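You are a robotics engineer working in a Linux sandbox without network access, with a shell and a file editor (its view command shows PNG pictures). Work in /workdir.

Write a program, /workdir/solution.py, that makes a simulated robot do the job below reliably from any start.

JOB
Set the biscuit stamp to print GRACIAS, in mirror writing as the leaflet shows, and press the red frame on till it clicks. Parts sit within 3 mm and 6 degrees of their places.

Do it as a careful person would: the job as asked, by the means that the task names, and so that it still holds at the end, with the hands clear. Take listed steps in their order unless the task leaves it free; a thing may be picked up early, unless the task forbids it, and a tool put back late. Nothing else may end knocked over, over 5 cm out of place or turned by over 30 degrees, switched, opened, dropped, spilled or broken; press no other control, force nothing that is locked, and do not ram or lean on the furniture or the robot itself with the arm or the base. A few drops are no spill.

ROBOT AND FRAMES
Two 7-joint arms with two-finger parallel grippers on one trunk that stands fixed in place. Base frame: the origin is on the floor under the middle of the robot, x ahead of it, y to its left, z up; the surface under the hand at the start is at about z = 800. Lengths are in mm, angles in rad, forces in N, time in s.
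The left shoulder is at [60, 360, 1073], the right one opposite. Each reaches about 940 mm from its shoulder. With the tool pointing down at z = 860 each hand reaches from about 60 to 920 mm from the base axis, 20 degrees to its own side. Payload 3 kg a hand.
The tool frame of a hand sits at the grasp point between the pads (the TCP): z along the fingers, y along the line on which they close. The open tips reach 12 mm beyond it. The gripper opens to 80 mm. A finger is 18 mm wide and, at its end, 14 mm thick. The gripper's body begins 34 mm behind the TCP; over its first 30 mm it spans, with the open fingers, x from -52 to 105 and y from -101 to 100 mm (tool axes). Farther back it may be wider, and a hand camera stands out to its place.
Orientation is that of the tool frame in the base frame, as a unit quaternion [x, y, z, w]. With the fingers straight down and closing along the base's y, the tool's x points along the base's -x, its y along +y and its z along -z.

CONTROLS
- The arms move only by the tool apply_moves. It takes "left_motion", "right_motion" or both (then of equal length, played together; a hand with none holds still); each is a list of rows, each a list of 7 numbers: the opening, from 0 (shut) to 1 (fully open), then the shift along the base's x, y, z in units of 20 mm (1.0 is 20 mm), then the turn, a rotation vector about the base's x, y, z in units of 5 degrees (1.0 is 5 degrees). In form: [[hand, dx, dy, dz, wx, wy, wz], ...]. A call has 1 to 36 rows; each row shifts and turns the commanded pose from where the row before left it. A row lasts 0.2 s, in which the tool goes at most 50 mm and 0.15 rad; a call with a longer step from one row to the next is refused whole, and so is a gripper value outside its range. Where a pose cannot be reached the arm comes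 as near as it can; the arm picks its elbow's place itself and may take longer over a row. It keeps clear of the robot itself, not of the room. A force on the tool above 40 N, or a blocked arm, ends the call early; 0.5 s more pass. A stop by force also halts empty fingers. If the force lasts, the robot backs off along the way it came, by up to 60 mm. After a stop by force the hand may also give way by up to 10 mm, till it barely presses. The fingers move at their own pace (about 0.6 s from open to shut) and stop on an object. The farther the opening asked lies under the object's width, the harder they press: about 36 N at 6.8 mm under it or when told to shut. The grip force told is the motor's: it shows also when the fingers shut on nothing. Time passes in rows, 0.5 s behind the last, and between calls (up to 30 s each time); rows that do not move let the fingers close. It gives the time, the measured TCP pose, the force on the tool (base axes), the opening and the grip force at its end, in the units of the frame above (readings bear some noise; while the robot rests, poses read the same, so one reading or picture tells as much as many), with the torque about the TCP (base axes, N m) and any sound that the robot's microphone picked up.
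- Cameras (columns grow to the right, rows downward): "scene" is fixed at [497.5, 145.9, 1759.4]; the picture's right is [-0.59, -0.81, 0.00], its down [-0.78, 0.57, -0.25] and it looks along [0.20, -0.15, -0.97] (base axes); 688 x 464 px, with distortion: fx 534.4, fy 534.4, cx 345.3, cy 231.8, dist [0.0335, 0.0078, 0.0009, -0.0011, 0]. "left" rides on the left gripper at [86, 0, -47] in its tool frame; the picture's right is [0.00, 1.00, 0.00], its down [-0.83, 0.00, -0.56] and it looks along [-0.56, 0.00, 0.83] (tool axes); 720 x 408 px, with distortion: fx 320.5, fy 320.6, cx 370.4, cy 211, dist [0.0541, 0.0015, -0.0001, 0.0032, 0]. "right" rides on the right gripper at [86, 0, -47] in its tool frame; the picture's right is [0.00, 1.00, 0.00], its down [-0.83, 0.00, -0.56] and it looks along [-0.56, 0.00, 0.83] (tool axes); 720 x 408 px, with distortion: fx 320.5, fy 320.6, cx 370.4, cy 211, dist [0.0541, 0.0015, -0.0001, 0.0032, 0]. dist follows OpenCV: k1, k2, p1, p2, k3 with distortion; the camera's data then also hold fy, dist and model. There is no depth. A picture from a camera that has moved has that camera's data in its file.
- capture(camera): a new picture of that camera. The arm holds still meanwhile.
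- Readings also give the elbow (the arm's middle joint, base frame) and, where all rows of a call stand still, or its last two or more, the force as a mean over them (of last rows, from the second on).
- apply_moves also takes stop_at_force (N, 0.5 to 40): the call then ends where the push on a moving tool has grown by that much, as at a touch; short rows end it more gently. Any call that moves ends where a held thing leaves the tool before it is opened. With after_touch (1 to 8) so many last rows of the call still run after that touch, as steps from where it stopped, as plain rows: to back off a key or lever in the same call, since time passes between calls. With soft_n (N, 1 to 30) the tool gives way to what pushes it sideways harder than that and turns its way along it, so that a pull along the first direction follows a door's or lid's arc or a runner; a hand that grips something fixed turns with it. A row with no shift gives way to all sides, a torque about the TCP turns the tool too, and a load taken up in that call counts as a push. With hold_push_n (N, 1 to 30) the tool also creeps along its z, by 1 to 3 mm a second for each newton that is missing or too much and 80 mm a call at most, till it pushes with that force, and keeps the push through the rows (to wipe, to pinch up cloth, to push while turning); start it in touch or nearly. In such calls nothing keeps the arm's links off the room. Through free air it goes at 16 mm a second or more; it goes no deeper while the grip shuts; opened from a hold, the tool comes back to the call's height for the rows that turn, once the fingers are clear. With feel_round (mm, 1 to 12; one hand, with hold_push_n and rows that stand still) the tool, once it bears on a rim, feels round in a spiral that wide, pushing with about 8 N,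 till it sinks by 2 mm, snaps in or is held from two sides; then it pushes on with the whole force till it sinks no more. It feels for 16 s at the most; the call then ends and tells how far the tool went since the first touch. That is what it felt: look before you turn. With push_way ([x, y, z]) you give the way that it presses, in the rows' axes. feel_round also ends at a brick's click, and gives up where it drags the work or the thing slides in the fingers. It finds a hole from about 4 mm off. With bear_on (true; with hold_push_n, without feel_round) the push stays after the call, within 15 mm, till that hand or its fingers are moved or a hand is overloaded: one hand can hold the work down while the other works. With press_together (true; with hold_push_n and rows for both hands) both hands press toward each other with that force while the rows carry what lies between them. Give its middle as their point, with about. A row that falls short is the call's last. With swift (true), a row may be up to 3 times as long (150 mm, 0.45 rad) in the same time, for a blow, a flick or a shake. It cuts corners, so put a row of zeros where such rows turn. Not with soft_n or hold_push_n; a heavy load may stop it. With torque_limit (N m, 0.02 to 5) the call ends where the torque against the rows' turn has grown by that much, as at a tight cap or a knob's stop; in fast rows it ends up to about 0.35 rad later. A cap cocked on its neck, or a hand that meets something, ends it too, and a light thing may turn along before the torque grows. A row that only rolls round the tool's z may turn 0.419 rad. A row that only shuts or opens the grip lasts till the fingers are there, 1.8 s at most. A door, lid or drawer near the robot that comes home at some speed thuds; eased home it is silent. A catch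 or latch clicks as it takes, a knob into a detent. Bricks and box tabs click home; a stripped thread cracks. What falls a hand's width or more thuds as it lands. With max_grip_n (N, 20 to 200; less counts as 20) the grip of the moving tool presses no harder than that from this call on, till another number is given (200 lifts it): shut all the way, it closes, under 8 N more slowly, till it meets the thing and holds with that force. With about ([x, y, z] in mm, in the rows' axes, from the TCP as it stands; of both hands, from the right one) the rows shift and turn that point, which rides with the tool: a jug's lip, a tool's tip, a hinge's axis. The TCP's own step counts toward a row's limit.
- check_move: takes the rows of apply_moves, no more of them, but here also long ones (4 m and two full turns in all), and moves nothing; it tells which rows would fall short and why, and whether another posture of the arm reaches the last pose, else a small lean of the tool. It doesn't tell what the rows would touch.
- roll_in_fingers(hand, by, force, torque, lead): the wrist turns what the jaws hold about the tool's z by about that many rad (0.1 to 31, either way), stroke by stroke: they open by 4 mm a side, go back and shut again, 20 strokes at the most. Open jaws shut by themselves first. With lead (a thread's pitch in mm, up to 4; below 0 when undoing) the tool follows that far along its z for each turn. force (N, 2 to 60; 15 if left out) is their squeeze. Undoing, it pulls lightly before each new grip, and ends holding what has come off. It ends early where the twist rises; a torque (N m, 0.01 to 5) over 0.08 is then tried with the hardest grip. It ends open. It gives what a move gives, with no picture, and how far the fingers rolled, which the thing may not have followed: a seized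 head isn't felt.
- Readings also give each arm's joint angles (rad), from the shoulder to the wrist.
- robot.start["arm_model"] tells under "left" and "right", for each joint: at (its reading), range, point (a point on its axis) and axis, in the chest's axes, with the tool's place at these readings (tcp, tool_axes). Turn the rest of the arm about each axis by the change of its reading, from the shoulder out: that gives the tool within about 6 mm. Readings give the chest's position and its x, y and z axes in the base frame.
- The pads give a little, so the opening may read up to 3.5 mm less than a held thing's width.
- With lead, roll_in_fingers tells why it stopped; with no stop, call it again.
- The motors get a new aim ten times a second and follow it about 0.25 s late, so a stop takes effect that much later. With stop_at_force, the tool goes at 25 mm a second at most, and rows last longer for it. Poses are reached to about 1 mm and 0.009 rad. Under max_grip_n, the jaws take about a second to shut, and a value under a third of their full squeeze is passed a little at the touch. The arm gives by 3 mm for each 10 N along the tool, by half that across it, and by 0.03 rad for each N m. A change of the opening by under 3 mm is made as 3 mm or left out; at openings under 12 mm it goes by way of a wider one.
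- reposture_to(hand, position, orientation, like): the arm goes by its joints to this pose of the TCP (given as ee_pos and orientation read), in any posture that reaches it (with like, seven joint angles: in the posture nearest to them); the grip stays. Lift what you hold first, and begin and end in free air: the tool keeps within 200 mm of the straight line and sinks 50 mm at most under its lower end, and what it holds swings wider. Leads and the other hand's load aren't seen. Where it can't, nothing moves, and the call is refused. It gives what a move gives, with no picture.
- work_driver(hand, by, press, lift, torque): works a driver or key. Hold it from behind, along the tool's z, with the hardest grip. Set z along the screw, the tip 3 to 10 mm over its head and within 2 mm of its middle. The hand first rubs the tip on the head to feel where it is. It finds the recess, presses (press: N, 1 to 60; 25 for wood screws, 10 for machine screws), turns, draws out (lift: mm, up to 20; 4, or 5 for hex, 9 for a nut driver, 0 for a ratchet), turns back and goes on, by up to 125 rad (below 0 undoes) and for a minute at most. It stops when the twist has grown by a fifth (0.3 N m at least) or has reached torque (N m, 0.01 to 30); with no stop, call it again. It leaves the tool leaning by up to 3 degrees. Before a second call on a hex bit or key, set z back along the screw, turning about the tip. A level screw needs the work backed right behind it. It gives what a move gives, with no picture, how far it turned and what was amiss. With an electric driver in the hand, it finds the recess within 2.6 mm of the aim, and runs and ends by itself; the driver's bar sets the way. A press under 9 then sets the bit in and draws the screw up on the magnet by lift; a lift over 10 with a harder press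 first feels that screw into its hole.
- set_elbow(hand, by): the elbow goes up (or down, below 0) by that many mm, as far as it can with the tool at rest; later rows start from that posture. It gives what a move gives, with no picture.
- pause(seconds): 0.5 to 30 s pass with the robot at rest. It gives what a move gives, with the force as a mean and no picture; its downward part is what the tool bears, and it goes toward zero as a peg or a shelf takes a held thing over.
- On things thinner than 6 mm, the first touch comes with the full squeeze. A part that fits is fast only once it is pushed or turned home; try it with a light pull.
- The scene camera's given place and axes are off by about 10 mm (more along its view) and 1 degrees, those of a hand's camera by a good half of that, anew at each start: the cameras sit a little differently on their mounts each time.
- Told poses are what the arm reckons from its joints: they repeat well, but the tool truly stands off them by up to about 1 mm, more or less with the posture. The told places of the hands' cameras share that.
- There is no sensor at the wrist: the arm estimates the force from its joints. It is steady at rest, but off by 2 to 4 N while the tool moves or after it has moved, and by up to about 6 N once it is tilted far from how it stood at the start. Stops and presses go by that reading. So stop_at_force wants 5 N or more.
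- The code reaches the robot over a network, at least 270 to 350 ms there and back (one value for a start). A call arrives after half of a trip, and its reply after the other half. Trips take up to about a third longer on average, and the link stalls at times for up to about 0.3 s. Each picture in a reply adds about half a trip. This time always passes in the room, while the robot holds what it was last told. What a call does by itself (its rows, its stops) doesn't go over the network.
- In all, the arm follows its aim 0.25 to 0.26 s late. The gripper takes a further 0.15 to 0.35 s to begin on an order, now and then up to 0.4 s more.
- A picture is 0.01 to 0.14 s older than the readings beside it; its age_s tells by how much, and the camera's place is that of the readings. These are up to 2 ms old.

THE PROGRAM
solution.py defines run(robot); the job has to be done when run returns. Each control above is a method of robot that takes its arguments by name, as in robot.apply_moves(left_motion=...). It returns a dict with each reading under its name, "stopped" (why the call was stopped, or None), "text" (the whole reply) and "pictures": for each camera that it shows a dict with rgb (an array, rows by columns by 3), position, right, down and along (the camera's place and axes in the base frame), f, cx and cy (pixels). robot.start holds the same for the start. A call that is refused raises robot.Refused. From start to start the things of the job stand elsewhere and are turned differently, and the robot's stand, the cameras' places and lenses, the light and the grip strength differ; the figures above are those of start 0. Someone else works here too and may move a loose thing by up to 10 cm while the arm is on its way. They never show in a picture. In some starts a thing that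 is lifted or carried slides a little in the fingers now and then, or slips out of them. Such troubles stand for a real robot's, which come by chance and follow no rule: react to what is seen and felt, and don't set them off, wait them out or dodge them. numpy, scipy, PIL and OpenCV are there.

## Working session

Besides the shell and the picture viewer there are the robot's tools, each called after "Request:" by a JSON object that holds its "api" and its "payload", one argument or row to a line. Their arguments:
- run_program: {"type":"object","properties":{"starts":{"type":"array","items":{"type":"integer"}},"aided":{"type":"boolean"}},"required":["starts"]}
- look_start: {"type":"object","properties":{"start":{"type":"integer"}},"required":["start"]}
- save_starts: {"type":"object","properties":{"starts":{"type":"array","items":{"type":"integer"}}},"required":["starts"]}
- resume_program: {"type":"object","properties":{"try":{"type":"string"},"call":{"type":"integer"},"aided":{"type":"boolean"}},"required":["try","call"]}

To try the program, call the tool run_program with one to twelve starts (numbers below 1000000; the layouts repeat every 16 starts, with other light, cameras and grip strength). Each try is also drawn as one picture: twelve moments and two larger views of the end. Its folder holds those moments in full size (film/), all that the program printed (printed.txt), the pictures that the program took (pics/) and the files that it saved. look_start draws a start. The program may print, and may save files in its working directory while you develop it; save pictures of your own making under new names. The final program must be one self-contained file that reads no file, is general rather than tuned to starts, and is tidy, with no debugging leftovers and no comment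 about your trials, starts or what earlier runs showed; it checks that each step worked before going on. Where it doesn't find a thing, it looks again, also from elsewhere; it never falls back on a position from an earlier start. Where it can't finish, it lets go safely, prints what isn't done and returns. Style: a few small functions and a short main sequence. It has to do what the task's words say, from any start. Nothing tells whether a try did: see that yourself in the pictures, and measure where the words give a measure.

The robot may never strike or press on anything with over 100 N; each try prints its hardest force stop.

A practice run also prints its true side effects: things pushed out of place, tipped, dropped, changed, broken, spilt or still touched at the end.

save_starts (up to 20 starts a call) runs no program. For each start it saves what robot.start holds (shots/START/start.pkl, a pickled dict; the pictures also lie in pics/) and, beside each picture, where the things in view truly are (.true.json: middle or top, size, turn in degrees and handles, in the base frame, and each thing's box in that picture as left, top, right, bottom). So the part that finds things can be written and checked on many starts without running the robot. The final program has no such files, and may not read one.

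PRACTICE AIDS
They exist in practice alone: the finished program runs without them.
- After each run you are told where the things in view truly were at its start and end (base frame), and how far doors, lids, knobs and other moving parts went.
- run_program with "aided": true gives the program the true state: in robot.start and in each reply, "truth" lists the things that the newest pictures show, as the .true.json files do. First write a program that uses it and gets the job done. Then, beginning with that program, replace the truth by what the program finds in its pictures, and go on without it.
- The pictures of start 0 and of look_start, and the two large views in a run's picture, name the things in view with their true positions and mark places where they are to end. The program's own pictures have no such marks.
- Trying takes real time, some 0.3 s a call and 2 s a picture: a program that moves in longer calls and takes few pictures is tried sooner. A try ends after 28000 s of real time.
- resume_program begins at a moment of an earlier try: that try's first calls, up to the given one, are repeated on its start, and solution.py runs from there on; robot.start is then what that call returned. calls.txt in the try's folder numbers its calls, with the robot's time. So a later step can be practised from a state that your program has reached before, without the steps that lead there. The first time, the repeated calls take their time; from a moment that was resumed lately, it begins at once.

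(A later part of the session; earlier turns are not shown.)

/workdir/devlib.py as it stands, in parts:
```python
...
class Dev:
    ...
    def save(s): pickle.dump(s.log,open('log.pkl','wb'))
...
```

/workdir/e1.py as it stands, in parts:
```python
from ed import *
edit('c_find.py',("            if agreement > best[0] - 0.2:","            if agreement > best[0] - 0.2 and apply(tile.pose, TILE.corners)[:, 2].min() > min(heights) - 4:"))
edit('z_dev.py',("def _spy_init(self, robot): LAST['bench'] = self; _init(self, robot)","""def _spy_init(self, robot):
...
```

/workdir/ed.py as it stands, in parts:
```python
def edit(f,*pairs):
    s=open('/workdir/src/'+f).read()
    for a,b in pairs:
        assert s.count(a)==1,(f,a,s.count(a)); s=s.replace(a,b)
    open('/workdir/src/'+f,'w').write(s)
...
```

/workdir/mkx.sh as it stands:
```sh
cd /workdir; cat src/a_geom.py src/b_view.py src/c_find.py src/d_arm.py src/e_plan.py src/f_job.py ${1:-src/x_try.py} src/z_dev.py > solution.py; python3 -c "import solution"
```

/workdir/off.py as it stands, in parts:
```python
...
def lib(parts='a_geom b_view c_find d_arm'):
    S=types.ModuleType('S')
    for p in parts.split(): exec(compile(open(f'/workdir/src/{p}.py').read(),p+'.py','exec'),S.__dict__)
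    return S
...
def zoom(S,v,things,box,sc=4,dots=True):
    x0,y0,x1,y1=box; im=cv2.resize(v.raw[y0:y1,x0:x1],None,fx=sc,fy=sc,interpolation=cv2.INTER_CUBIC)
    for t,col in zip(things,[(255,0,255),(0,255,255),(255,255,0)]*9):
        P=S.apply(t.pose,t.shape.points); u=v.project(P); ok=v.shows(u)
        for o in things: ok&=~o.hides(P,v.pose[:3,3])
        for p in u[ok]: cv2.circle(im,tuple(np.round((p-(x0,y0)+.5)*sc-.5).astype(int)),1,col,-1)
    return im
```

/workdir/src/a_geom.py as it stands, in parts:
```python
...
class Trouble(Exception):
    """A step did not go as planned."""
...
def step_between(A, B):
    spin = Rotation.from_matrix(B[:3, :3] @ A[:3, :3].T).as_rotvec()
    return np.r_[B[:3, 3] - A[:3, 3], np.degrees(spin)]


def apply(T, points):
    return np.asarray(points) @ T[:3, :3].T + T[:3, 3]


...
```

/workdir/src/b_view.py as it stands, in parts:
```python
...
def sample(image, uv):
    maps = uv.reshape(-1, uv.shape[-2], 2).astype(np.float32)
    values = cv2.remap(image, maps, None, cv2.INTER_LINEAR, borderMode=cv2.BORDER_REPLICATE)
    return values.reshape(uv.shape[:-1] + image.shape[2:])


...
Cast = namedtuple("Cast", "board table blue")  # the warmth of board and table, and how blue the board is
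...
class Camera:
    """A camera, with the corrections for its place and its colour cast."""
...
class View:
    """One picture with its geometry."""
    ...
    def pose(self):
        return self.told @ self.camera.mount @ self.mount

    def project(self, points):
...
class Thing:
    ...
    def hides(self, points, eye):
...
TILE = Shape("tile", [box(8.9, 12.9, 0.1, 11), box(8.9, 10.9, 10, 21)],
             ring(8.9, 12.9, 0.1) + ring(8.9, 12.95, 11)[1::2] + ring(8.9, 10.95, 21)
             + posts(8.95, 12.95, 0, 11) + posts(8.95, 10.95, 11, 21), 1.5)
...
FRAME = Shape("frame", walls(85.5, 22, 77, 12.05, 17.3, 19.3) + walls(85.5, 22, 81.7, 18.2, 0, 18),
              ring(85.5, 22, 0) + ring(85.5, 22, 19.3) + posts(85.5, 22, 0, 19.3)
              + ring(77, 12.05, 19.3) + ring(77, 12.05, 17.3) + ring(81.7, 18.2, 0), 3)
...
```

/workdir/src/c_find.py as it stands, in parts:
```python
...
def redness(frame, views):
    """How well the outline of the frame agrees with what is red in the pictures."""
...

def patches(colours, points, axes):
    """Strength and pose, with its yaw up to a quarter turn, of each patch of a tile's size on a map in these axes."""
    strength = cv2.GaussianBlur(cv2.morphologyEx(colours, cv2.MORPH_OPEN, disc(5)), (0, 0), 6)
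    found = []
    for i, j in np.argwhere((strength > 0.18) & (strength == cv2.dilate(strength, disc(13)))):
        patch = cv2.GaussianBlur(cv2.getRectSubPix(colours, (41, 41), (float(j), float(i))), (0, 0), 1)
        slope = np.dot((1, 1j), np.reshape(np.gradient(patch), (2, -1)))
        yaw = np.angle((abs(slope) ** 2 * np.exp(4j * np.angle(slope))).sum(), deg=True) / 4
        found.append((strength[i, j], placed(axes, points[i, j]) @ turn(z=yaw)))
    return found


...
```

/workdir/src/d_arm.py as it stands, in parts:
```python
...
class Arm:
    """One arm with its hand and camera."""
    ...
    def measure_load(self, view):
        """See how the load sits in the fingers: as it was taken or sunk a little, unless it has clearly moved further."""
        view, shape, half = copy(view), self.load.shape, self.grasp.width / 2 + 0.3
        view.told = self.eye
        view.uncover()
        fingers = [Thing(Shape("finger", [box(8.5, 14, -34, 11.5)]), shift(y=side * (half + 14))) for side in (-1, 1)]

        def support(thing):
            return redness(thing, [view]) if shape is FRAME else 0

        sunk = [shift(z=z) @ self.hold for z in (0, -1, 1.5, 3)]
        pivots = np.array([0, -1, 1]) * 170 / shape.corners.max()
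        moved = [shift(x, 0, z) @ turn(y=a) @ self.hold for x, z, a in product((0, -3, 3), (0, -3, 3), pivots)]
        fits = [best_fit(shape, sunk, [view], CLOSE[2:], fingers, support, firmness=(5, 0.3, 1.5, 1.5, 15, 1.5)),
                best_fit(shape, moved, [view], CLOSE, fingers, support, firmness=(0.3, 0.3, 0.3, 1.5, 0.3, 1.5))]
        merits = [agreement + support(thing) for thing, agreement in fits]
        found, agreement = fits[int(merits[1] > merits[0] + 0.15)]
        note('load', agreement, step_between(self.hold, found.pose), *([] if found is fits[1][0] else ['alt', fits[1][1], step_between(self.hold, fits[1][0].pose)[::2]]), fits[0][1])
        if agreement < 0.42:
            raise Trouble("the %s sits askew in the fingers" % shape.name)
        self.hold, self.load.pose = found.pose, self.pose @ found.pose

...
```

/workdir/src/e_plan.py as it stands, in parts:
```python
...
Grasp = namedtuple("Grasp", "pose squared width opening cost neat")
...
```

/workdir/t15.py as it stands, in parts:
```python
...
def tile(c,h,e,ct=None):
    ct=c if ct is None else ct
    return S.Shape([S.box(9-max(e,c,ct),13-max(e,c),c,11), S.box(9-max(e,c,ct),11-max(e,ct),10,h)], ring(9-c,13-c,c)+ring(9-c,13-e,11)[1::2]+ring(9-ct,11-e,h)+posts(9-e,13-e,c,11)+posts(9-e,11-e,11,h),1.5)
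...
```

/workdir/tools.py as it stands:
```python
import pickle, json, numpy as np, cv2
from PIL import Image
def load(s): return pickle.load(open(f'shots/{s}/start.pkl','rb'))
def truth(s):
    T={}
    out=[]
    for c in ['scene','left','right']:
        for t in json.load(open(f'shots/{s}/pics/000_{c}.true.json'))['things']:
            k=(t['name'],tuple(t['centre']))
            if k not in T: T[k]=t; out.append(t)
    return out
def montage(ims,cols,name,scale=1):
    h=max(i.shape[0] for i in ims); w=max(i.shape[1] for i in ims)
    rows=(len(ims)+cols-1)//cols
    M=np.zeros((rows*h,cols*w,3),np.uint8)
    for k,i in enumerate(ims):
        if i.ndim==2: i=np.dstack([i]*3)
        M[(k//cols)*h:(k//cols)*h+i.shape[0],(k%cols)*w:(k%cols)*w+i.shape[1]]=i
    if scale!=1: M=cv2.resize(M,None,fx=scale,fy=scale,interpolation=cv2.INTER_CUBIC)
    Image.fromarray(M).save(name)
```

```bash
cd /workdir && export OMP_NUM_THREADS=1 OPENBLAS_NUM_THREADS=1 && cat > t60.py <<'E'
# in-hand regression: offsets (px) of model near-face bottom/top rows against colour-likeness edges
from off import *
import sys
S=lib('a_geom b_view c_find d_arm e_plan'); N=[]; S.note=lambda *a:N.append(a)
C=pickle.load(open('inhand.pkl','rb'))
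def setup(c):
    pic=dict(c['pic']); pic['rgb']=cv2.imdecode(pic['rgb'],1)
    cam=S.Camera(None,'x'); cam.mount,cam.cast=c['mount'],S.Cast(*c['cast']); v=S.View(cam,pic); v.raw=pic['rgb']; v.told=c['eye']
    a=S.Arm.__new__(S.Arm); a.eye,a.pose,a.hold,a.grasp,a.load=c['eye'],np.eye(4),c['hold'],S.Grasp(*c['grasp']),S.Thing(S.TILE,c['hold'],c['letter'])
    return v,a
def offs(v,T):
    eye=S.apply(S.inv(T),v.pose[:3,3]); ax=int(abs(eye[1])>abs(eye[0])); sg=np.sign(eye[ax])
    def P(u,z):
        p=np.zeros(np.broadcast(u,z).shape+(3,)); p[...,1-ax]=u; p[...,2]=z; p[...,ax]=sg*(8.9 if ax==0 else np.where(np.broadcast_arrays(u,z)[1]<11,12.9,10.9)); return S.apply(T,p)
    u=np.linspace(-6,6,9)[None]; out=[]
    for z in (np.arange(5,-5,-.1),np.arange(17,25,.1)):
        pr=S.sample(v.image,v.project(P(u,z[:,None]))); d=np.median(S.norm(pr-np.median(pr[:8],(0,1)),axis=2),1)
        i=np.argmax(d>14); out.append(z[i] if d.max()>14 else np.nan)
    return ax,out[0],out[1]-21
if __name__=='__main__':
  R=[]
  for i,c in enumerate(C):
    v,a=setup(c)
    try: a.measure_load(v)
    except S.Trouble: pass
    ax,lo,hi=offs(v,a.hold); st=S.step_between(c['hold'],a.hold)
    R.append((i,ax,lo,hi,N[-1][1],*st[[0,2,4]],c['done']))
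  R=np.array(R); np.save(sys.argv[1],R)
  for ax in (0,1):
    r=R[R[:,1]==ax]; m=np.nanmedian(r[:,2:4],0); print(ax,len(r),m,np.nanpercentile(abs(r[:,2:4]-m),(50,80,95),0).T)
    for q in r[~(abs(r[:,2:4]-m)<0.7).all(1)]: print('  ',C[int(q[0])]['run'],C[int(q[0])]['k'],C[int(q[0])]['letter'],q)
E
time python3 t60.py ih0.npy
```

```text
0 361 [ 0.7 -0.3] [[0.2 0.4 1.4]
 [0.3 0.6 1.3]]
   021_start1 40 I [ 6.    0.    0.1   0.8   0.6  -0.3  -0.04  0.01  1.  ]
   021_start1 43 A [ 7.    0.    0.9  -1.    0.7  -0.26 -0.52  0.01  1.  ]
   021_start1 48 S [ 8.    0.    1.   -1.    0.66 -0.2  -0.65  0.01  1.  ]
   021_start10 29 I [14.    0.    1.    0.5   0.5  -0.02 -0.52  0.01  0.  ]
   021_start10 30 I [15.    0.    0.5   0.5   0.6   0.04 -0.01  0.02  0.  ]
   021_start10 31 I [16.    0.    0.4   0.5   0.64  0.06 -0.05  0.01  0.  ]
   021_start10 32 I [17.    0.    1.    0.6   0.67 -0.02 -0.04  0.01  1.  ]
   021_start10 38 A [18.    0.    1.1   0.8   0.48 -0.09 -0.58  0.    0.  ]
   021_start10 39 A [19.    0.    1.    0.9   0.6   0.01 -0.    0.01  0.  ]
   021_start10 40 A [20.    0.    0.8   0.9   0.58  0.03 -0.02  0.02  0.  ]
   021_start10 41 A [21.    0.    0.6   1.1   0.57  0.02  0.05  0.01  0.  ]
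   021_start10 42 A [22.    0.    0.2   1.1   0.53  0.07 -0.09  0.01  0.  ]
   021_start10 43 A [23.    0.    0.6   0.9   0.55  0.06 -0.09  0.01  0.  ]
   021_start10 44 A [24.    0.    0.5   0.8   0.61 -0.1   0.09  0.02  0.  ]
   021_start10 45 A [25.    0.   -1.2   1.    0.54 -0.02  0.06  0.01  0.  ]
   021_start10 46 A [26.    0.    0.6   0.6   0.52  0.03  0.02  0.01  0.  ]
   021_start10 47 A [27.    0.    0.4  -1.    0.53 -0.   -0.06 -0.    0.  ]
   021_start10 80 S [34.    0.    2.1   0.1   0.69  2.04 -0.06  4.11  0.  ]
   021_start10 82 S [36.    0.    1.7   0.4   0.63 -0.19  1.17 -0.    1.  ]
   021_start11 43 C [42.    0.    2.2   0.2   0.61 -0.06  0.81  0.    1.  ]
   021_start12 17 R [49.    0.    1.8  -4.    0.63 -0.3  -0.19  0.01  1.  ]
   021_start12 64 A [50.    0.    0.6  -4.    0.63 -0.3   0.19  0.01  1.  ]
   021_start12 79 C [51.    0.    4.7  -4.    0.61 -0.27 -0.79  0.    0.  ]
   021_start12 83 I [53.    0.   -0.7   1.    0.66  0.04 -0.03 -0.01  0.  ]
   021_start12 84 I [54.    0.    0.5   1.8   0.6   0.06  0.03 -0.    0.  ]
   021_start12 85 I [55.    0.   -0.5   1.2   0.63 -0.03 -0.02 -0.02  0.  ]
   021_start12 86 I [56.    0.    0.7   1.4   0.64  0.05  0.06 -0.    1.  ]
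   021_start6 15 R [96.    0.    0.8  -1.1   0.68 -0.15 -0.3  -0.02  1.  ]
   021_start6 80 I [99.    0.    0.6   1.2   0.69 -0.18  0.01  0.03  0.  ]
   021_start6 81 I [100.     0.     0.5    0.6    0.65  -0.01   0.01   0.02   1.  ]
   021_start7 18 A [103.     0.     0.8   -1.     0.73  -0.16   2.71  -0.     1.  ]
   021_start7 68 I [105.     0.     0.1    0.8    0.57  -0.17  -0.85   0.01   1.  ]
   021_start8 12 G [108.     0.     0.9   -1.1    0.74  -1.8    2.25  -0.72   1.  ]
   021_start8 48 S [118.     0.     1.3   -1.3    0.64  -0.33   1.36   0.01   1.  ]
   023_start0 15 R [120.     0.     0.9    0.6    0.76  -1.3    1.02   0.96   1.  ]
   023_start12 17 R [127.     0.     3.9   -0.8    0.79  -0.06  -0.07  -0.     1.  ]
   023_start12 20 A [128.     0.     5.    -1.1    0.77  -1.41   1.09   0.92   1.  ]
   023_start12 25 C [129.     0.     5.    -4.     0.76  -1.08   0.79   1.42   1.  ]
   023_start13 12 G [133.     0.     1.1   -1.2    0.64  -0.26  -0.59   0.01   1.  ]
   023_start13 17 R [134.     0.     0.7    1.1    0.58  -0.06  -0.13   0.01   1.  ]
   023_start13 20 A [135.     0.     1.    -1.7    0.55  -0.1   -0.77   0.01   1.  ]
   023_start13 25 C [136.     0.     2.1   -1.     0.65  -0.17   0.43  -0.02   1.  ]
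   023_start14 16 G [137.     0.     1.1   -1.     0.6   -0.12  -0.37   0.01   1.  ]
   023_start14 21 R [138.     0.     1.8    0.     0.7   -0.09   0.42  -0.01   1.  ]
   023_start14 27 C [140.     0.     1.    -1.1    0.56  -0.22  -0.29   0.02   1.  ]
   023_start14 32 I [141.     0.     0.7   -1.2    0.57  -0.12  -0.58   0.01   1.  ]
   023_start3 93 A [147.     0.     0.8   -1.     0.57  -0.41  -0.5    0.02   1.  ]
   023_start3 104 A [150.     0.     1.9   -0.5    0.66   0.07  -0.24  -0.01   0.  ]
   023_start3 105 A [151.     0.     2.2   -0.4    0.69  -0.15   0.08  -0.01   1.  ]
   023_start5 22 A [161.     0.     0.7   -1.1    0.6   -0.27  -0.61   0.01   1.  ]
   023_start5 38 A [165.     0.     0.8    0.4    0.61  -0.24   0.22   0.02   0.  ]
   023_start5 39 A [166.     0.     0.8    0.4    0.62  -0.04   0.     0.02   1.  ]
   023_start5 44 S [167.     0.     0.6    0.7    0.5    0.     0.04   0.02   1.  ]
   023_start6 23 C [173.     0.     0.7   -1.1    0.61  -0.16  -0.8    0.01   1.  ]
   023_start6 50 S [176.     0.     0.6   -1.1    0.61  -0.11  -0.39   0.01   1.  ]
   025_start1 77 C [192.     0.     2.7    1.2    0.62  -0.18   0.89   0.01   1.  ]
   025_start1 80 I [193.     0.     0.4    0.7    0.63  -0.16  -0.14   0.01   1.  ]
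   025_start1 83 A [194.     0.    -0.1    0.6    0.72  -1.11   0.56   0.51   1.  ]
   025_start1 88 S [195.     0.     2.4    1.1    0.6   -0.09   1.07   0.02   1.  ]
   025_start2 23 C [210.     0.     2.5    1.     0.54  -0.13   1.1    0.     1.  ]
   028_start16 69 R [231.     0.     0.6   -2.7    0.72  -0.16  -0.27  -0.     1.  ]
   028_start19 35 A [240.     0.     0.8   -1.5    0.69  -2.53   3.87  -0.72   0.  ]
   028_start19 36 A [241.     0.     0.9   -1.4    0.74   0.03   0.02   0.     1.  ]
   028_start19 51 C [242.     0.     0.8   -1.     0.64  -0.14  -0.61   0.01   1.  ]
   028_start26 76 A [269.     0.     1.    -1.3    0.64  -2.06   2.62  -0.18   0.  ]
   028_start26 77 A [270.     0.     1.    -1.4    0.62   0.06  -0.06   0.     1.  ]
   028_start29 31 C [278.     0.     1.8   -0.5    0.61  -0.16   0.19  -0.02   0.  ]
   028_start29 32 C [279.     0.     1.7   -0.5    0.68  -0.15   0.12  -0.02   1.  ]
   028_start30 14 G [280.     0.     1.1   -1.9    0.62  -0.16   0.32   0.03   1.  ]
   028_start30 22 A [282.     0.     1.6   -0.1    0.78  -0.83   0.17   2.11   1.  ]
   028_start30 25 C [283.     0.     1.2    0.9    0.65  -0.21  -0.94  -0.01   1.  ]
   033_start202 41 C [296.     0.     1.6   -0.5    0.61  -0.01   0.14  -0.02   1.  ]
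   033_start203 31 A [303.     0.     0.7   -1.5    0.55   0.07  -0.3    0.03   1.  ]
   033_start205 35 I [316.     0.    -0.2   -0.1    0.75  -1.69   1.08  -0.4    1.  ]
   033_start205 44 A [317.     0.     0.9   -1.     0.74  -1.91   1.23   0.66   1.  ]
   033_start206 16 G [321.     0.     1.9     nan   0.57  -0.16   0.06  -0.     1.  ]
   033_start208 44 I [335.     0.     1.8    0.2    0.72   0.91   0.43   3.51   0.  ]
   033_start208 45 I [336.     0.     2.1    0.1    0.61  -0.06   0.02   0.01   0.  ]
   033_start208 46 I [337.     0.     2.1    0.1    0.63  -0.08   0.05   0.01   0.  ]
   033_start208 47 I [338.     0.     2.1    0.     0.66  -0.01  -0.02   0.01   0.  ]
   033_start208 48 I [339.     0.     2.1    0.     0.62   0.01  -0.01   0.     0.  ]
   033_start208 49 I [340.     0.     2.1    0.     0.62   0.02  -0.01   0.01   0.  ]
   033_start208 50 I [341.     0.     2.     0.     0.65  -0.05   0.01   0.01   0.  ]
   033_start208 51 I [342.     0.     2.1   -0.1    0.63  -0.03   0.02   0.01   0.  ]
   033_start208 52 I [343.     0.     2.1    0.     0.64   0.     0.02   0.     0.  ]
   033_start208 53 I [344.     0.     2.1    0.     0.63   0.     0.01   0.     0.  ]
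   033_start208 54 I [345.     0.     2.1    0.1    0.68   0.03  -0.03   0.     0.  ]
   033_start208 55 I [346.     0.     2.1    0.     0.63   0.01   0.     0.     0.  ]
   033_start211 38 A [354.     0.     1.1   -1.6    0.77  -0.21   0.6    1.15   0.  ]
   033_start211 39 A [355.     0.     1.2   -1.6    0.71   0.02  -0.01   0.     0.  ]
   033_start211 40 A [356.     0.     1.2   -1.6    0.75  -0.     0.     0.     1.  ]
   033_start211 52 A [360.     0.     1.     0.8    0.61  -0.29   0.2    0.01   1.  ]
   033_start213 46 A [366.     0.     0.9   -1.2    0.7    0.01  -0.58   0.     1.  ]
   033_start213 58 I [370.     0.     1.5   -0.8    0.47  -0.11   2.09  -0.01   1.  ]
   033_start213 94 S [372.     0.     1.7    0.3    0.54  -0.01   3.13  -0.     1.  ]
1 12 [ 0.8  -0.45] [[0.15 0.64 1.11]
 [0.2  1.11 1.4 ]]
   021_start10 14 G [ 9.    1.    1.6  -0.5   0.67 -0.14  0.7   0.    0.  ]
   028_start26 14 G [263.     1.     0.7   -1.7    0.53  -0.29   2.04   0.01   1.  ]
   033_start202 28 G [289.     1.     0.6   -1.9    0.55  -0.18   3.02   0.     0.  ]
   033_start202 29 G [290.     1.     2.3   -0.5    0.62  -0.22   1.48  -0.01   0.  ]
   033_start202 30 G [291.     1.     0.7   -1.8    0.63  -0.17  -1.02   0.01   1.  ]
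real	0m56.157s
user	0m55.684s
sys	0m0.460s
```

```bash
cd /workdir && export OMP_NUM_THREADS=1 OPENBLAS_NUM_THREADS=1 && cat > t61.py <<'E'
from t60 import *
R=np.load('ih0.npy'); prev=None; seq=[]; first=0;n=0
for i,c in enumerate(C):
    v,a=setup(c)
    # tile pose at the end of the descent by the hold as grasped (first of sequence), in block axes, relative to the nearest pocket
    if not seq: h0=c['hold']
    T=S.inv(c['block'])@c['end']@h0; p=T[:3,3].copy(); p[0]=(p[0]+11)%22-11; p[2]+=9
    tx=(S.inv(c['block'])@c['end'])[:3,0]; ax=int(abs(tx[1])>abs(tx[0])); s=np.sign(tx[ax])
    seq.append((p[ax]*s,p[1-ax],p[2],R[i,2],R[i,5],R[i,6]))
    last=c['done'] or i+1==len(C) or C[i+1]['run']!=c['run'] or C[i+1]['k']!=c['k']+1
    if last:
        n+=1; first+=len(seq)==1
        if len(seq)>1: print(c['run'],c['k'],c['letter'],ax,'dx%.1f dz%.1f lo%.1f|'%(seq[0][4],seq[0][5],seq[0][3]),' '.join('(%.1f %.1f %.1f)'%q[:3] for q in seq))
        seq=[]
print(n,first)
E
python3 t61.py
```

```text
021_start1 13 G 1 dx-0.2 dz-0.0 lo0.8| (0.2 0.4 8.3) (-0.2 -0.3 0.2)
021_start1 37 C 0 dx-0.2 dz0.4 lo0.8| (-0.1 -0.2 9.1) (0.1 0.5 0.5)
021_start10 15 G 1 dx-0.1 dz0.7 lo1.6| (-0.5 0.0 8.2) (-1.3 0.2 0.1)
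021_start10 32 I 0 dx-0.0 dz-0.5 lo1.0| (0.7 -0.1 8.7) (-0.7 0.5 8.7) (-0.2 -0.5 8.5) (-0.0 0.3 -0.1)
021_start10 49 A 0 dx-0.1 dz-0.6 lo1.1| (0.5 -0.4 7.3) (-0.9 -0.5 8.7) (-0.7 -1.0 8.3) (-0.0 0.6 8.5) (-1.3 -0.7 8.8) (0.2 -1.5 8.2) (-0.8 0.1 8.4) (-1.1 -1.9 8.6) (0.4 0.2 8.2) (-2.0 0.2 8.7) (0.5 -1.6 8.5) (0.0 0.5 8.2)
021_start10 77 A 0 dx-0.1 dz-0.2 lo1.1| (0.9 -0.2 9.0) (-3.4 -0.0 7.9) (0.6 -0.7 8.7) (0.3 -0.2 -0.1)
021_start10 82 S 0 dx2.0 dz-0.1 lo2.1| (-1.3 0.1 9.1) (-1.0 0.6 8.7) (-0.1 0.0 0.1)
021_start11 29 G 1 dx-0.3 dz-0.1 lo1.1| (0.7 0.5 8.3) (0.1 -0.3 0.2)
021_start11 38 A 0 dx-0.8 dz0.6 lo1.0| (-0.2 -0.3 8.6) (-0.6 -0.4 0.6)
021_start11 53 A 0 dx-0.2 dz-0.1 lo1.0| (1.4 0.9 8.9) (-0.4 0.3 9.3) (0.4 0.2 0.5)
021_start12 80 C 0 dx-0.3 dz-0.8 lo4.7| (0.8 -0.6 7.5) (-0.0 -0.4 -0.3)
021_start12 86 I 0 dx0.0 dz-0.0 lo-0.7| (-0.2 -0.6 8.1) (-1.5 -0.3 7.9) (-1.0 -0.8 8.7) (-0.6 0.1 0.1)
021_start15 17 R 0 dx-0.2 dz-0.9 lo0.8| (0.8 0.8 7.6) (-0.2 1.4 8.2) (0.2 0.5 -0.2)
021_start15 22 A 0 dx-1.3 dz0.5 lo0.7| (1.0 0.9 8.2) (0.3 1.1 7.7) (0.2 0.9 -0.0)
021_start15 33 I 0 dx-0.1 dz-0.6 lo0.7| (-0.2 1.3 8.3) (-0.4 1.2 8.4) (0.1 1.1 8.8) (0.7 1.5 -0.1)
021_start15 48 S 0 dx-0.1 dz-0.0 lo0.7| (-0.2 1.2 20.5) (0.0 1.8 21.1) (-0.1 1.0 21.2) (1.2 1.4 21.2) (-0.4 1.5 9.4) (1.5 1.2 9.5) (-0.2 1.5 9.0) (0.6 1.2 9.2) (1.6 1.9 9.3) (-0.6 1.7 0.0)
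021_start2 35 A 0 dx-0.1 dz-0.3 lo0.5| (0.1 -0.2 9.0) (0.1 1.0 8.8) (0.2 0.1 9.1) (0.9 1.1 8.9) (-0.6 0.7 8.9) (1.3 -0.1 9.2) (-0.2 0.1 0.1)
021_start2 40 S 0 dx-0.3 dz-0.8 lo0.5| (0.6 0.1 7.4) (-1.1 0.1 7.4) (-0.2 -0.7 -0.4)
021_start6 81 I 0 dx-0.2 dz0.0 lo0.6| (-0.4 -0.8 8.4) (-0.9 -0.2 0.0)
021_start8 27 C 0 dx-1.5 dz2.8 lo1.0| (0.6 0.2 9.6) (-0.7 0.7 10.2) (-0.1 -0.0 2.1)
021_start8 39 I 0 dx-0.2 dz-0.1 lo0.7| (0.0 0.8 8.2) (-0.4 -0.2 -0.4)
021_start8 45 A 0 dx-0.2 dz-0.2 lo0.7| (0.4 0.2 8.0) (-0.5 0.3 -0.2)
023_start3 90 R 0 dx0.0 dz-0.4 lo0.5| (0.0 0.7 8.0) (-0.3 0.5 0.1)
023_start3 105 A 0 dx0.1 dz-0.2 lo1.9| (-0.4 0.1 7.1) (-0.4 0.0 -0.2)
023_start5 14 G 0 dx-1.4 dz-0.4 lo0.5| (1.1 0.3 7.4) (1.1 1.1 8.1) (1.1 0.2 -0.2)
023_start5 39 A 0 dx-0.2 dz0.0 lo0.8| (0.2 0.9 7.9) (-1.0 1.2 8.1) (-0.5 0.6 0.0)
023_start6 20 A 0 dx-0.2 dz-0.5 lo0.8| (0.1 -0.3 7.4) (-0.2 0.2 7.3) (0.0 -0.6 -0.2)
023_start9 40 C 0 dx-0.1 dz-0.1 lo0.5| (-1.1 0.7 7.8) (-0.4 0.4 -0.1)
023_start9 53 S 0 dx-0.1 dz-0.4 lo0.8| (0.3 0.4 8.1) (0.4 0.0 8.5) (0.8 -0.2 8.0) (0.7 0.1 8.5) (1.3 -0.2 2.8)
025_start11 86 I 0 dx-0.2 dz0.1 lo0.9| (-0.1 -0.6 8.5) (0.2 -0.4 1.0)
025_start11 116 A 0 dx-0.2 dz-1.2 lo1.1| (-0.0 -0.1 7.4) (0.7 -0.2 7.8) (0.5 -0.1 7.7) (0.0 0.1 -0.0)
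025_start4 43 G 0 dx-0.1 dz-0.5 lo0.8| (0.0 1.1 7.9) (-0.6 0.9 8.1) (-0.2 0.7 0.3)
025_start4 81 C 0 dx-0.2 dz-0.3 lo0.9| (-0.1 -0.1 7.7) (0.2 0.5 8.1) (-0.6 -0.3 3.0)
025_start4 88 I 0 dx-0.3 dz-0.4 lo0.6| (-0.3 0.3 8.1) (0.8 0.7 8.6) (0.5 -0.2 0.2)
028_start16 30 G 0 dx0.2 dz0.6 lo0.6| (-0.5 0.9 7.9) (-2.5 1.0 9.6) (-0.5 0.4 3.5)
028_start19 36 A 0 dx-2.5 dz3.9 lo0.8| (0.4 0.2 10.8) (-0.3 0.5 3.4)
028_start20 36 A 0 dx0.2 dz-0.6 lo0.4| (-0.5 0.1 8.0) (-0.2 0.3 -0.0)
028_start25 13 G 0 dx-0.2 dz-0.5 lo0.8| (0.2 0.6 7.8) (-0.1 0.6 -0.3)
028_start25 20 A 0 dx-0.2 dz-0.8 lo0.8| (0.3 0.4 7.2) (-0.0 0.8 -0.8)
028_start26 30 R 0 dx-0.0 dz-0.3 lo0.5| (0.4 0.8 8.5) (-0.2 0.7 0.4)
028_start26 77 A 0 dx-2.1 dz2.6 lo1.0| (0.9 0.2 9.2) (-0.1 0.3 1.4)
028_start26 81 S 0 dx-0.3 dz-0.5 lo0.5| (-0.2 0.1 8.3) (1.0 -0.3 0.6)
028_start29 18 G 0 dx-0.2 dz-0.2 lo0.7| (-0.2 -0.9 8.2) (-0.3 0.1 7.7) (0.1 -1.3 0.2)
028_start29 32 C 0 dx-0.2 dz0.2 lo1.8| (0.0 -0.7 8.8) (-0.0 -0.3 0.9)
028_start30 40 S 0 dx-0.1 dz-0.2 lo0.6| (-0.1 0.6 8.3) (-0.4 0.3 8.6) (-0.1 -0.0 0.0)
033_start202 30 G 1 dx-0.2 dz3.0 lo0.6| (-0.1 0.0 12.0) (-0.7 0.1 12.8) (0.3 0.2 4.9)
033_start202 35 R 0 dx-0.0 dz0.1 lo0.9| (0.3 -0.4 8.6) (-0.2 -0.2 8.1) (-0.2 -0.1 0.1)
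033_start202 53 S 0 dx-0.1 dz0.3 lo0.7| (0.4 0.0 8.2) (-0.6 0.3 0.4)
033_start203 48 S 0 dx-0.2 dz-0.3 lo0.4| (-0.2 -0.4 7.5) (-0.4 0.2 7.1) (-0.5 -0.3 7.5) (-0.2 -0.0 -0.8)
033_start205 21 G 0 dx-1.4 dz0.5 lo0.7| (-0.0 -0.4 7.7) (0.1 0.3 -0.1)
033_start205 49 S 0 dx-0.3 dz-0.2 lo0.6| (-0.1 -0.3 8.0) (0.5 -0.2 7.5) (0.1 -0.5 -0.1)
033_start206 28 C 0 dx-0.2 dz-0.3 lo0.8| (0.5 0.4 7.1) (0.2 -0.0 -0.7)
033_start206 35 I 0 dx-0.2 dz-0.0 lo1.3| (-0.0 0.3 7.2) (-0.9 0.9 7.6) (-0.5 -0.1 -0.6)
033_start208 55 I 0 dx0.9 dz0.4 lo1.8| (-0.9 -0.3 8.6) (-2.5 0.4 8.6) (-1.2 0.1 8.6) (-0.9 0.1 8.5) (-2.3 0.2 8.6) (-0.4 -0.3 8.4) (-1.8 0.6 8.7) (-1.7 -0.7 8.5) (0.7 0.4 6.9) (-3.4 1.1 8.7) (-1.5 -0.6 8.6) (-1.5 1.0 8.7)
033_start211 20 G 0 dx-0.1 dz0.1 lo1.0| (-0.0 0.8 8.7) (-1.0 0.9 11.1) (0.4 0.4 1.9)
033_start211 40 A 0 dx-0.2 dz0.6 lo1.1| (-0.4 0.3 7.2) (-0.6 0.0 7.5) (-1.4 -0.6 -0.4)
033_start211 44 C 0 dx-0.2 dz-0.3 lo0.4| (-0.4 0.3 7.9) (-0.1 0.4 -0.6)
033_start211 57 S 0 dx-0.4 dz-0.4 lo0.7| (0.0 0.8 7.1) (-0.5 0.6 6.7) (-0.7 -0.4 -0.7)
033_start213 51 C 0 dx-0.3 dz-0.8 lo0.5| (0.3 0.4 8.1) (0.2 0.6 7.8) (0.3 -0.2 -0.2)
243 184
```

```bash
cd /workdir && export OMP_NUM_THREADS=1 OPENBLAS_NUM_THREADS=1 && python3 - <<'E'
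from ed import *
edit('c_find.py',
("""def patches(colours, points, axes):""",'''def plainness(tile, view):
    """How far the foot of a tile's near side has the colour of the rest of that side."""
    low, high = (apply(tile.pose, TILE.points[TILE.points[:, 2] < 0.2] + (0, 0, z)) for z in (1.3, 5))
    same = norm(sample(view.image, view.project(low)) - sample(view.image, view.project(high)), axis=1) < 14
    return 0.3 * (same & ~tile.hides(low, view.pose[:3, 3])).sum() / 17


def patches(colours, points, axes):'''))
edit('d_arm.py',
("return redness(thing, [view]) if shape is FRAME else 0","return redness(thing, [view]) if shape is FRAME else plainness(thing, view)"))
E
python3 t60.py ih1.npy > o1.txt; python3 - <<'E'
import numpy as np,pickle
np.set_printoptions(suppress=True,precision=2,linewidth=200)
a,b=np.load('ih0.npy'),np.load('ih1.npy'); C=pickle.load(open('inhand.pkl','rb'))
for p,q in zip(a,b):
    if abs(p[5:8]-q[5:8]).max()>0.25: print(C[int(p[0])]['run'],C[int(p[0])]['k'],p[2:8],'->',q[2:])
print((abs(a[:,2]-.7)>.7).sum(),(abs(b[:,2]-.7)>.7).sum())
E
```

```text
021_start10 14 [ 1.6  -0.5   0.67 -0.14  0.7   0.  ] -> [ 0.6  -1.6   0.54  0.03 -0.08  0.02  0.  ]
021_start10 76 [ 1.3   0.    0.52 -0.26 -0.97 -0.01] -> [ 1.1   0.1   0.63 -2.85  1.46  0.74  0.  ]
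021_start10 80 [ 2.1   0.1   0.69  2.04 -0.06  4.11] -> [ 0.2   0.1   0.51  0.24 -0.62  0.    0.  ]
021_start10 82 [ 1.7   0.4   0.63 -0.19  1.17 -0.  ] -> [ 0.5   0.1   0.49  0.07 -0.05  0.01  1.  ]
021_start11 34 [ 1.4  -0.3   0.63 -0.18 -0.59 -0.01] -> [ 1.1  -0.2   0.76 -0.98 -0.44 -1.64  1.  ]
021_start11 43 [ 2.2   0.2   0.61 -0.06  0.81  0.  ] -> [ 1.   -0.7   0.74 -0.95  0.53  0.19  1.  ]
021_start11 48 [ 1.   -0.8   0.65 -0.34 -0.34  0.02] -> [ 0.9  -0.9   0.8  -1.39  0.6   0.53  1.  ]
021_start12 17 [ 1.8  -4.    0.63 -0.3  -0.19  0.01] -> [ 0.6  -2.8   0.59 -0.25 -1.15 -0.    1.  ]
021_start15 12 [ 0.9  -0.5   0.6  -0.19 -0.27 -0.01] -> [ 0.6  -0.3   0.72 -1.22  0.22 -1.16  1.  ]
021_start2 21 [ 1.   -0.2   0.57 -0.16 -0.07 -0.01] -> [ 0.8  -0.5   0.57 -0.09 -0.33 -0.02  1.  ]
021_start8 48 [ 1.3  -1.3   0.64 -0.33  1.36  0.01] -> [ 1.   -1.6   0.61 -0.09  0.94 -0.    1.  ]
023_start0 60 [ 0.4  -0.3   0.79 -2.09  0.94 -0.26] -> [ 0.5  -0.4   0.78 -1.9   0.89  0.07  1.  ]
023_start12 20 [ 5.   -1.1   0.77 -1.41  1.09  0.92] -> [ 5.   -4.    0.74 -1.    1.38  5.82  1.  ]
023_start13 25 [ 2.1  -1.    0.65 -0.17  0.43 -0.02] -> [ 0.5  -2.6   0.51  0.11 -0.57  0.02  1.  ]
023_start14 21 [ 1.8   0.    0.7  -0.09  0.42 -0.01] -> [ 0.8  -1.    0.67 -0.13 -0.53 -0.    1.  ]
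023_start3 104 [ 1.9  -0.5   0.66  0.07 -0.24 -0.01] -> [   nan    nan   0.67  -7.37  -3.9  -20.01   0.  ]
023_start9 12 [ 1.2  -0.5   0.58 -0.32 -0.31 -0.  ] -> [ 0.8  -0.4   0.73 -1.41  0.22 -0.57  1.  ]
025_start1 77 [ 2.7   1.2   0.62 -0.18  0.89  0.01] -> [ 1.3  -0.1   0.72 -1.27  0.77  0.21  1.  ]
025_start1 88 [ 2.4   1.1   0.6  -0.09  1.07  0.02] -> [ 1.1  -0.1   0.6  -0.19  0.13  0.01  1.  ]
025_start2 23 [ 2.5   1.    0.54 -0.13  1.1   0.  ] -> [ 0.4  -0.6   0.66 -1.47  0.48  0.06  1.  ]
028_start29 31 [ 1.8  -0.5   0.61 -0.16  0.19 -0.02] -> [ 1.2  -0.3   0.69 -0.99  0.64 -0.71  0.  ]
028_start29 32 [ 1.7  -0.5   0.68 -0.15  0.12 -0.02] -> [-0.3  -2.4   0.56  0.07 -0.88  0.    1.  ]
033_start202 29 [ 2.3  -0.5   0.62 -0.22  1.48 -0.01] -> [ 0.6  -2.1   0.57 -0.06  0.01 -0.    0.  ]
033_start202 41 [ 1.6  -0.5   0.61 -0.01  0.14 -0.02] -> [-2.7  -1.4   0.52 -0.15 -1.46  0.    1.  ]
033_start206 16 [ 1.9    nan  0.57 -0.16  0.06 -0.  ] -> [   nan    nan   0.66 -12.34   1.8  -13.3    1.  ]
033_start206 33 [ 1.3  -0.3   0.66 -0.19 -0.05 -0.01] -> [ 1.   -0.1   0.77 -0.87  0.2  -0.87  0.  ]
033_start208 17 [ 1.2   0.3   0.62 -0.14 -0.34  0.01] -> [ 1.1   0.2   0.68 -0.82  0.19  0.21  1.  ]
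033_start208 22 [ 1.3  -0.1   0.74 -0.98  1.01  1.43] -> [ 1.    0.3   0.56 -0.11 -0.14  0.02  1.  ]
033_start208 44 [1.8  0.2  0.72 0.91 0.43 3.51] -> [ 0.2  -0.6   0.54 -0.3  -0.9   0.02  0.  ]
033_start208 45 [ 2.1   0.1   0.61 -0.06  0.02  0.01] -> [ 0.5  -0.7   0.66 -2.01 -0.4  -2.53  0.  ]
033_start208 46 [ 2.1   0.1   0.63 -0.08  0.05  0.01] -> [ 0.5  -0.7   0.64 -1.98 -0.41 -2.57  0.  ]
033_start208 47 [ 2.1   0.    0.66 -0.01 -0.02  0.01] -> [ 0.5  -2.4   0.66 -0.13 -0.37  7.24  0.  ]
033_start208 48 [ 2.1   0.    0.62  0.01 -0.01  0.  ] -> [ 0.4  -2.5   0.64  0.02 -0.46  7.61  0.  ]
033_start208 49 [ 2.1   0.    0.62  0.02 -0.01  0.01] -> [ 0.5  -2.5   0.65  0.09 -0.51  7.7   0.  ]
033_start208 50 [ 2.    0.    0.65 -0.05  0.01  0.01] -> [ 0.6  -1.5   0.49 -0.3  -1.46 -0.01  0.  ]
033_start208 51 [ 2.1  -0.1   0.63 -0.03  0.02  0.01] -> [ 0.5  -0.8   0.66 -1.91 -0.41 -2.64  0.  ]
033_start208 52 [2.1  0.   0.64 0.   0.02 0.  ] -> [ 0.5  -0.7   0.65 -1.85 -0.45 -2.63  0.  ]
033_start208 53 [2.1  0.   0.63 0.   0.01 0.  ] -> [ 0.5  -0.8   0.68 -1.96 -0.4  -2.63  0.  ]
033_start208 54 [ 2.1   0.1   0.68  0.03 -0.03  0.  ] -> [ 0.5  -0.7   0.65 -1.82 -0.51 -2.64  0.  ]
033_start208 55 [2.1  0.   0.63 0.01 0.   0.  ] -> [ 0.5  -0.8   0.64 -1.88 -0.48 -2.66  0.  ]
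033_start213 58 [ 1.5  -0.8   0.47 -0.11  2.09 -0.01] -> [ 1.    0.2   0.59 -1.75  2.69 -3.02  1.  ]
033_start213 94 [ 1.7   0.3   0.54 -0.01  3.13 -0.  ] -> [ 0.7  -0.7   0.43 -0.2   2.49  0.02  1.  ]
44 15
```

```bash
cd /workdir && export OMP_NUM_THREADS=1 OPENBLAS_NUM_THREADS=1 && python3 - <<'E'
from ed import *
edit('c_find.py',
("    return 0.3 * (same & ~tile.hides(low, view.pose[:3, 3])).sum() / 17\n","    return 0.25 * np.average(same, weights=~tile.hides(low, view.pose[:3, 3]) + 1e-6)\n"))
edit('d_arm.py',
("""        if agreement < 0.42:
            raise Trouble("the %s sits askew""","""        if max(agreement for _, agreement in fits) < 0.42:
            raise Trouble("the %s sits askew"""))
E
python3 t60.py ih1.npy > o1.txt; python3 - <<'E'
import numpy as np,pickle
np.set_printoptions(suppress=True,precision=2,linewidth=200)
a,b=np.load('ih0.npy'),np.load('ih1.npy'); C=pickle.load(open('inhand.pkl','rb'))
for p,q in zip(a,b):
    if abs(p[5:8]-q[5:8]).max()>0.7: print(C[int(p[0])]['run'],C[int(p[0])]['k'],p[2:8],'->',q[2:])
print((abs(a[:,2]-.7)>.7).sum(),(abs(b[:,2]-.7)>.7).sum())
E
```

```text
021_start10 14 [ 1.6  -0.5   0.67 -0.14  0.7   0.  ] -> [ 0.6  -1.6   0.54  0.03 -0.08  0.02  0.  ]
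021_start10 76 [ 1.3   0.    0.52 -0.26 -0.97 -0.01] -> [ 1.1   0.1   0.63 -2.85  1.46  0.74  0.  ]
021_start10 80 [ 2.1   0.1   0.69  2.04 -0.06  4.11] -> [ 0.2   0.1   0.51  0.24 -0.62  0.    0.  ]
021_start10 82 [ 1.7   0.4   0.63 -0.19  1.17 -0.  ] -> [ 0.5   0.1   0.49  0.07 -0.05  0.01  1.  ]
021_start11 34 [ 1.4  -0.3   0.63 -0.18 -0.59 -0.01] -> [ 1.1  -0.2   0.76 -0.98 -0.44 -1.64  1.  ]
021_start11 43 [ 2.2   0.2   0.61 -0.06  0.81  0.  ] -> [ 1.   -0.7   0.74 -0.95  0.53  0.19  1.  ]
021_start11 48 [ 1.   -0.8   0.65 -0.34 -0.34  0.02] -> [ 0.9  -0.9   0.8  -1.39  0.6   0.53  1.  ]
021_start12 17 [ 1.8  -4.    0.63 -0.3  -0.19  0.01] -> [ 0.6  -2.8   0.59 -0.25 -1.15 -0.    1.  ]
021_start15 12 [ 0.9  -0.5   0.6  -0.19 -0.27 -0.01] -> [ 0.6  -0.3   0.72 -1.22  0.22 -1.16  1.  ]
023_start12 20 [ 5.   -1.1   0.77 -1.41  1.09  0.92] -> [ 5.   -4.    0.74 -1.    1.38  5.82  1.  ]
023_start13 25 [ 2.1  -1.    0.65 -0.17  0.43 -0.02] -> [ 0.5  -2.6   0.51  0.11 -0.57  0.02  1.  ]
023_start14 21 [ 1.8   0.    0.7  -0.09  0.42 -0.01] -> [ 0.8  -1.    0.67 -0.13 -0.53 -0.    1.  ]
023_start3 104 [ 1.9  -0.5   0.66  0.07 -0.24 -0.01] -> [   nan    nan   0.67  -7.37  -3.9  -20.01   0.  ]
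023_start9 12 [ 1.2  -0.5   0.58 -0.32 -0.31 -0.  ] -> [ 0.8  -0.4   0.73 -1.41  0.22 -0.57  1.  ]
025_start1 77 [ 2.7   1.2   0.62 -0.18  0.89  0.01] -> [ 1.3  -0.1   0.72 -1.27  0.77  0.21  1.  ]
025_start1 88 [ 2.4   1.1   0.6  -0.09  1.07  0.02] -> [ 1.1  -0.1   0.6  -0.19  0.13  0.01  1.  ]
025_start2 23 [ 2.5   1.    0.54 -0.13  1.1   0.  ] -> [ 0.4  -0.6   0.66 -1.47  0.48  0.06  1.  ]
028_start29 31 [ 1.8  -0.5   0.61 -0.16  0.19 -0.02] -> [ 1.2  -0.3   0.69 -0.99  0.64 -0.71  0.  ]
028_start29 32 [ 1.7  -0.5   0.68 -0.15  0.12 -0.02] -> [-0.3  -2.4   0.56  0.07 -0.88  0.    1.  ]
033_start202 29 [ 2.3  -0.5   0.62 -0.22  1.48 -0.01] -> [ 0.6  -2.1   0.57 -0.06  0.01 -0.    0.  ]
033_start202 41 [ 1.6  -0.5   0.61 -0.01  0.14 -0.02] -> [-2.7  -1.4   0.52 -0.15 -1.46  0.    1.  ]
033_start206 16 [ 1.9    nan  0.57 -0.16  0.06 -0.  ] -> [   nan    nan   0.66 -12.34   1.8  -13.3    1.  ]
033_start206 33 [ 1.3  -0.3   0.66 -0.19 -0.05 -0.01] -> [ 1.   -0.1   0.77 -0.87  0.2  -0.87  0.  ]
033_start208 22 [ 1.3  -0.1   0.74 -0.98  1.01  1.43] -> [ 1.    0.3   0.56 -0.11 -0.14  0.02  1.  ]
033_start208 44 [1.8  0.2  0.72 0.91 0.43 3.51] -> [ 0.2  -0.6   0.54 -0.3  -0.9   0.02  0.  ]
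033_start208 45 [ 2.1   0.1   0.61 -0.06  0.02  0.01] -> [ 0.5  -0.7   0.66 -2.01 -0.4  -2.53  0.  ]
033_start208 46 [ 2.1   0.1   0.63 -0.08  0.05  0.01] -> [ 0.5  -0.7   0.64 -1.98 -0.41 -2.57  0.  ]
033_start208 47 [ 2.1   0.    0.66 -0.01 -0.02  0.01] -> [ 0.5  -2.4   0.66 -0.13 -0.37  7.24  0.  ]
033_start208 48 [ 2.1   0.    0.62  0.01 -0.01  0.  ] -> [ 0.4  -2.5   0.64  0.02 -0.46  7.61  0.  ]
033_start208 49 [ 2.1   0.    0.62  0.02 -0.01  0.01] -> [ 0.5  -2.5   0.65  0.09 -0.51  7.7   0.  ]
033_start208 50 [ 2.    0.    0.65 -0.05  0.01  0.01] -> [ 0.6  -1.5   0.49 -0.3  -1.46 -0.01  0.  ]
033_start208 51 [ 2.1  -0.1   0.63 -0.03  0.02  0.01] -> [ 0.5  -0.8   0.66 -1.91 -0.41 -2.64  0.  ]
033_start208 52 [2.1  0.   0.64 0.   0.02 0.  ] -> [ 0.5  -0.7   0.65 -1.85 -0.45 -2.63  0.  ]
033_start208 53 [2.1  0.   0.63 0.   0.01 0.  ] -> [ 0.5  -0.8   0.68 -1.96 -0.4  -2.63  0.  ]
033_start208 54 [ 2.1   0.1   0.68  0.03 -0.03  0.  ] -> [ 0.5  -0.7   0.65 -1.82 -0.51 -2.64  0.  ]
033_start208 55 [2.1  0.   0.63 0.01 0.   0.  ] -> [ 0.5  -0.8   0.64 -1.88 -0.48 -2.66  0.  ]
033_start213 58 [ 1.5  -0.8   0.47 -0.11  2.09 -0.01] -> [ 1.    0.2   0.59 -1.75  2.69 -3.02  1.  ]
44 15
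```

```bash
cd /workdir && export OMP_NUM_THREADS=1 OPENBLAS_NUM_THREADS=1 && cat > t62.py <<'E'
from t60 import *
ims=[]
for w in sys.argv[1:]:
    run,k=w.split(':'); c=[c for c in C if c['run']==run and c['k']==int(k)][0]; v,a=setup(c); box=(300,235,440,375)
    ims.append(zoom(S,v,[S.Thing(S.TILE,a.hold)],box,2)); a.measure_load(v); ims.append(zoom(S,v,[S.Thing(S.TILE,a.hold)],box,2)); cv2.putText(ims[-1],w[4:],(5,15),0,.5,(255,255,0))
while len(ims)%6: ims.append(ims[0]*0)
cv2.imwrite('v/a.png',np.concatenate([np.concatenate(ims[i:i+6],1) for i in range(0,len(ims),6)])[...,::-1])
E
rm -f v/a.png; python3 t62.py 023_start3:104 033_start206:16 023_start12:20 033_start202:41 033_start213:58 021_start10:76 028_start29:32 023_start13:25 021_start12:17
```

```text
(no output)
```

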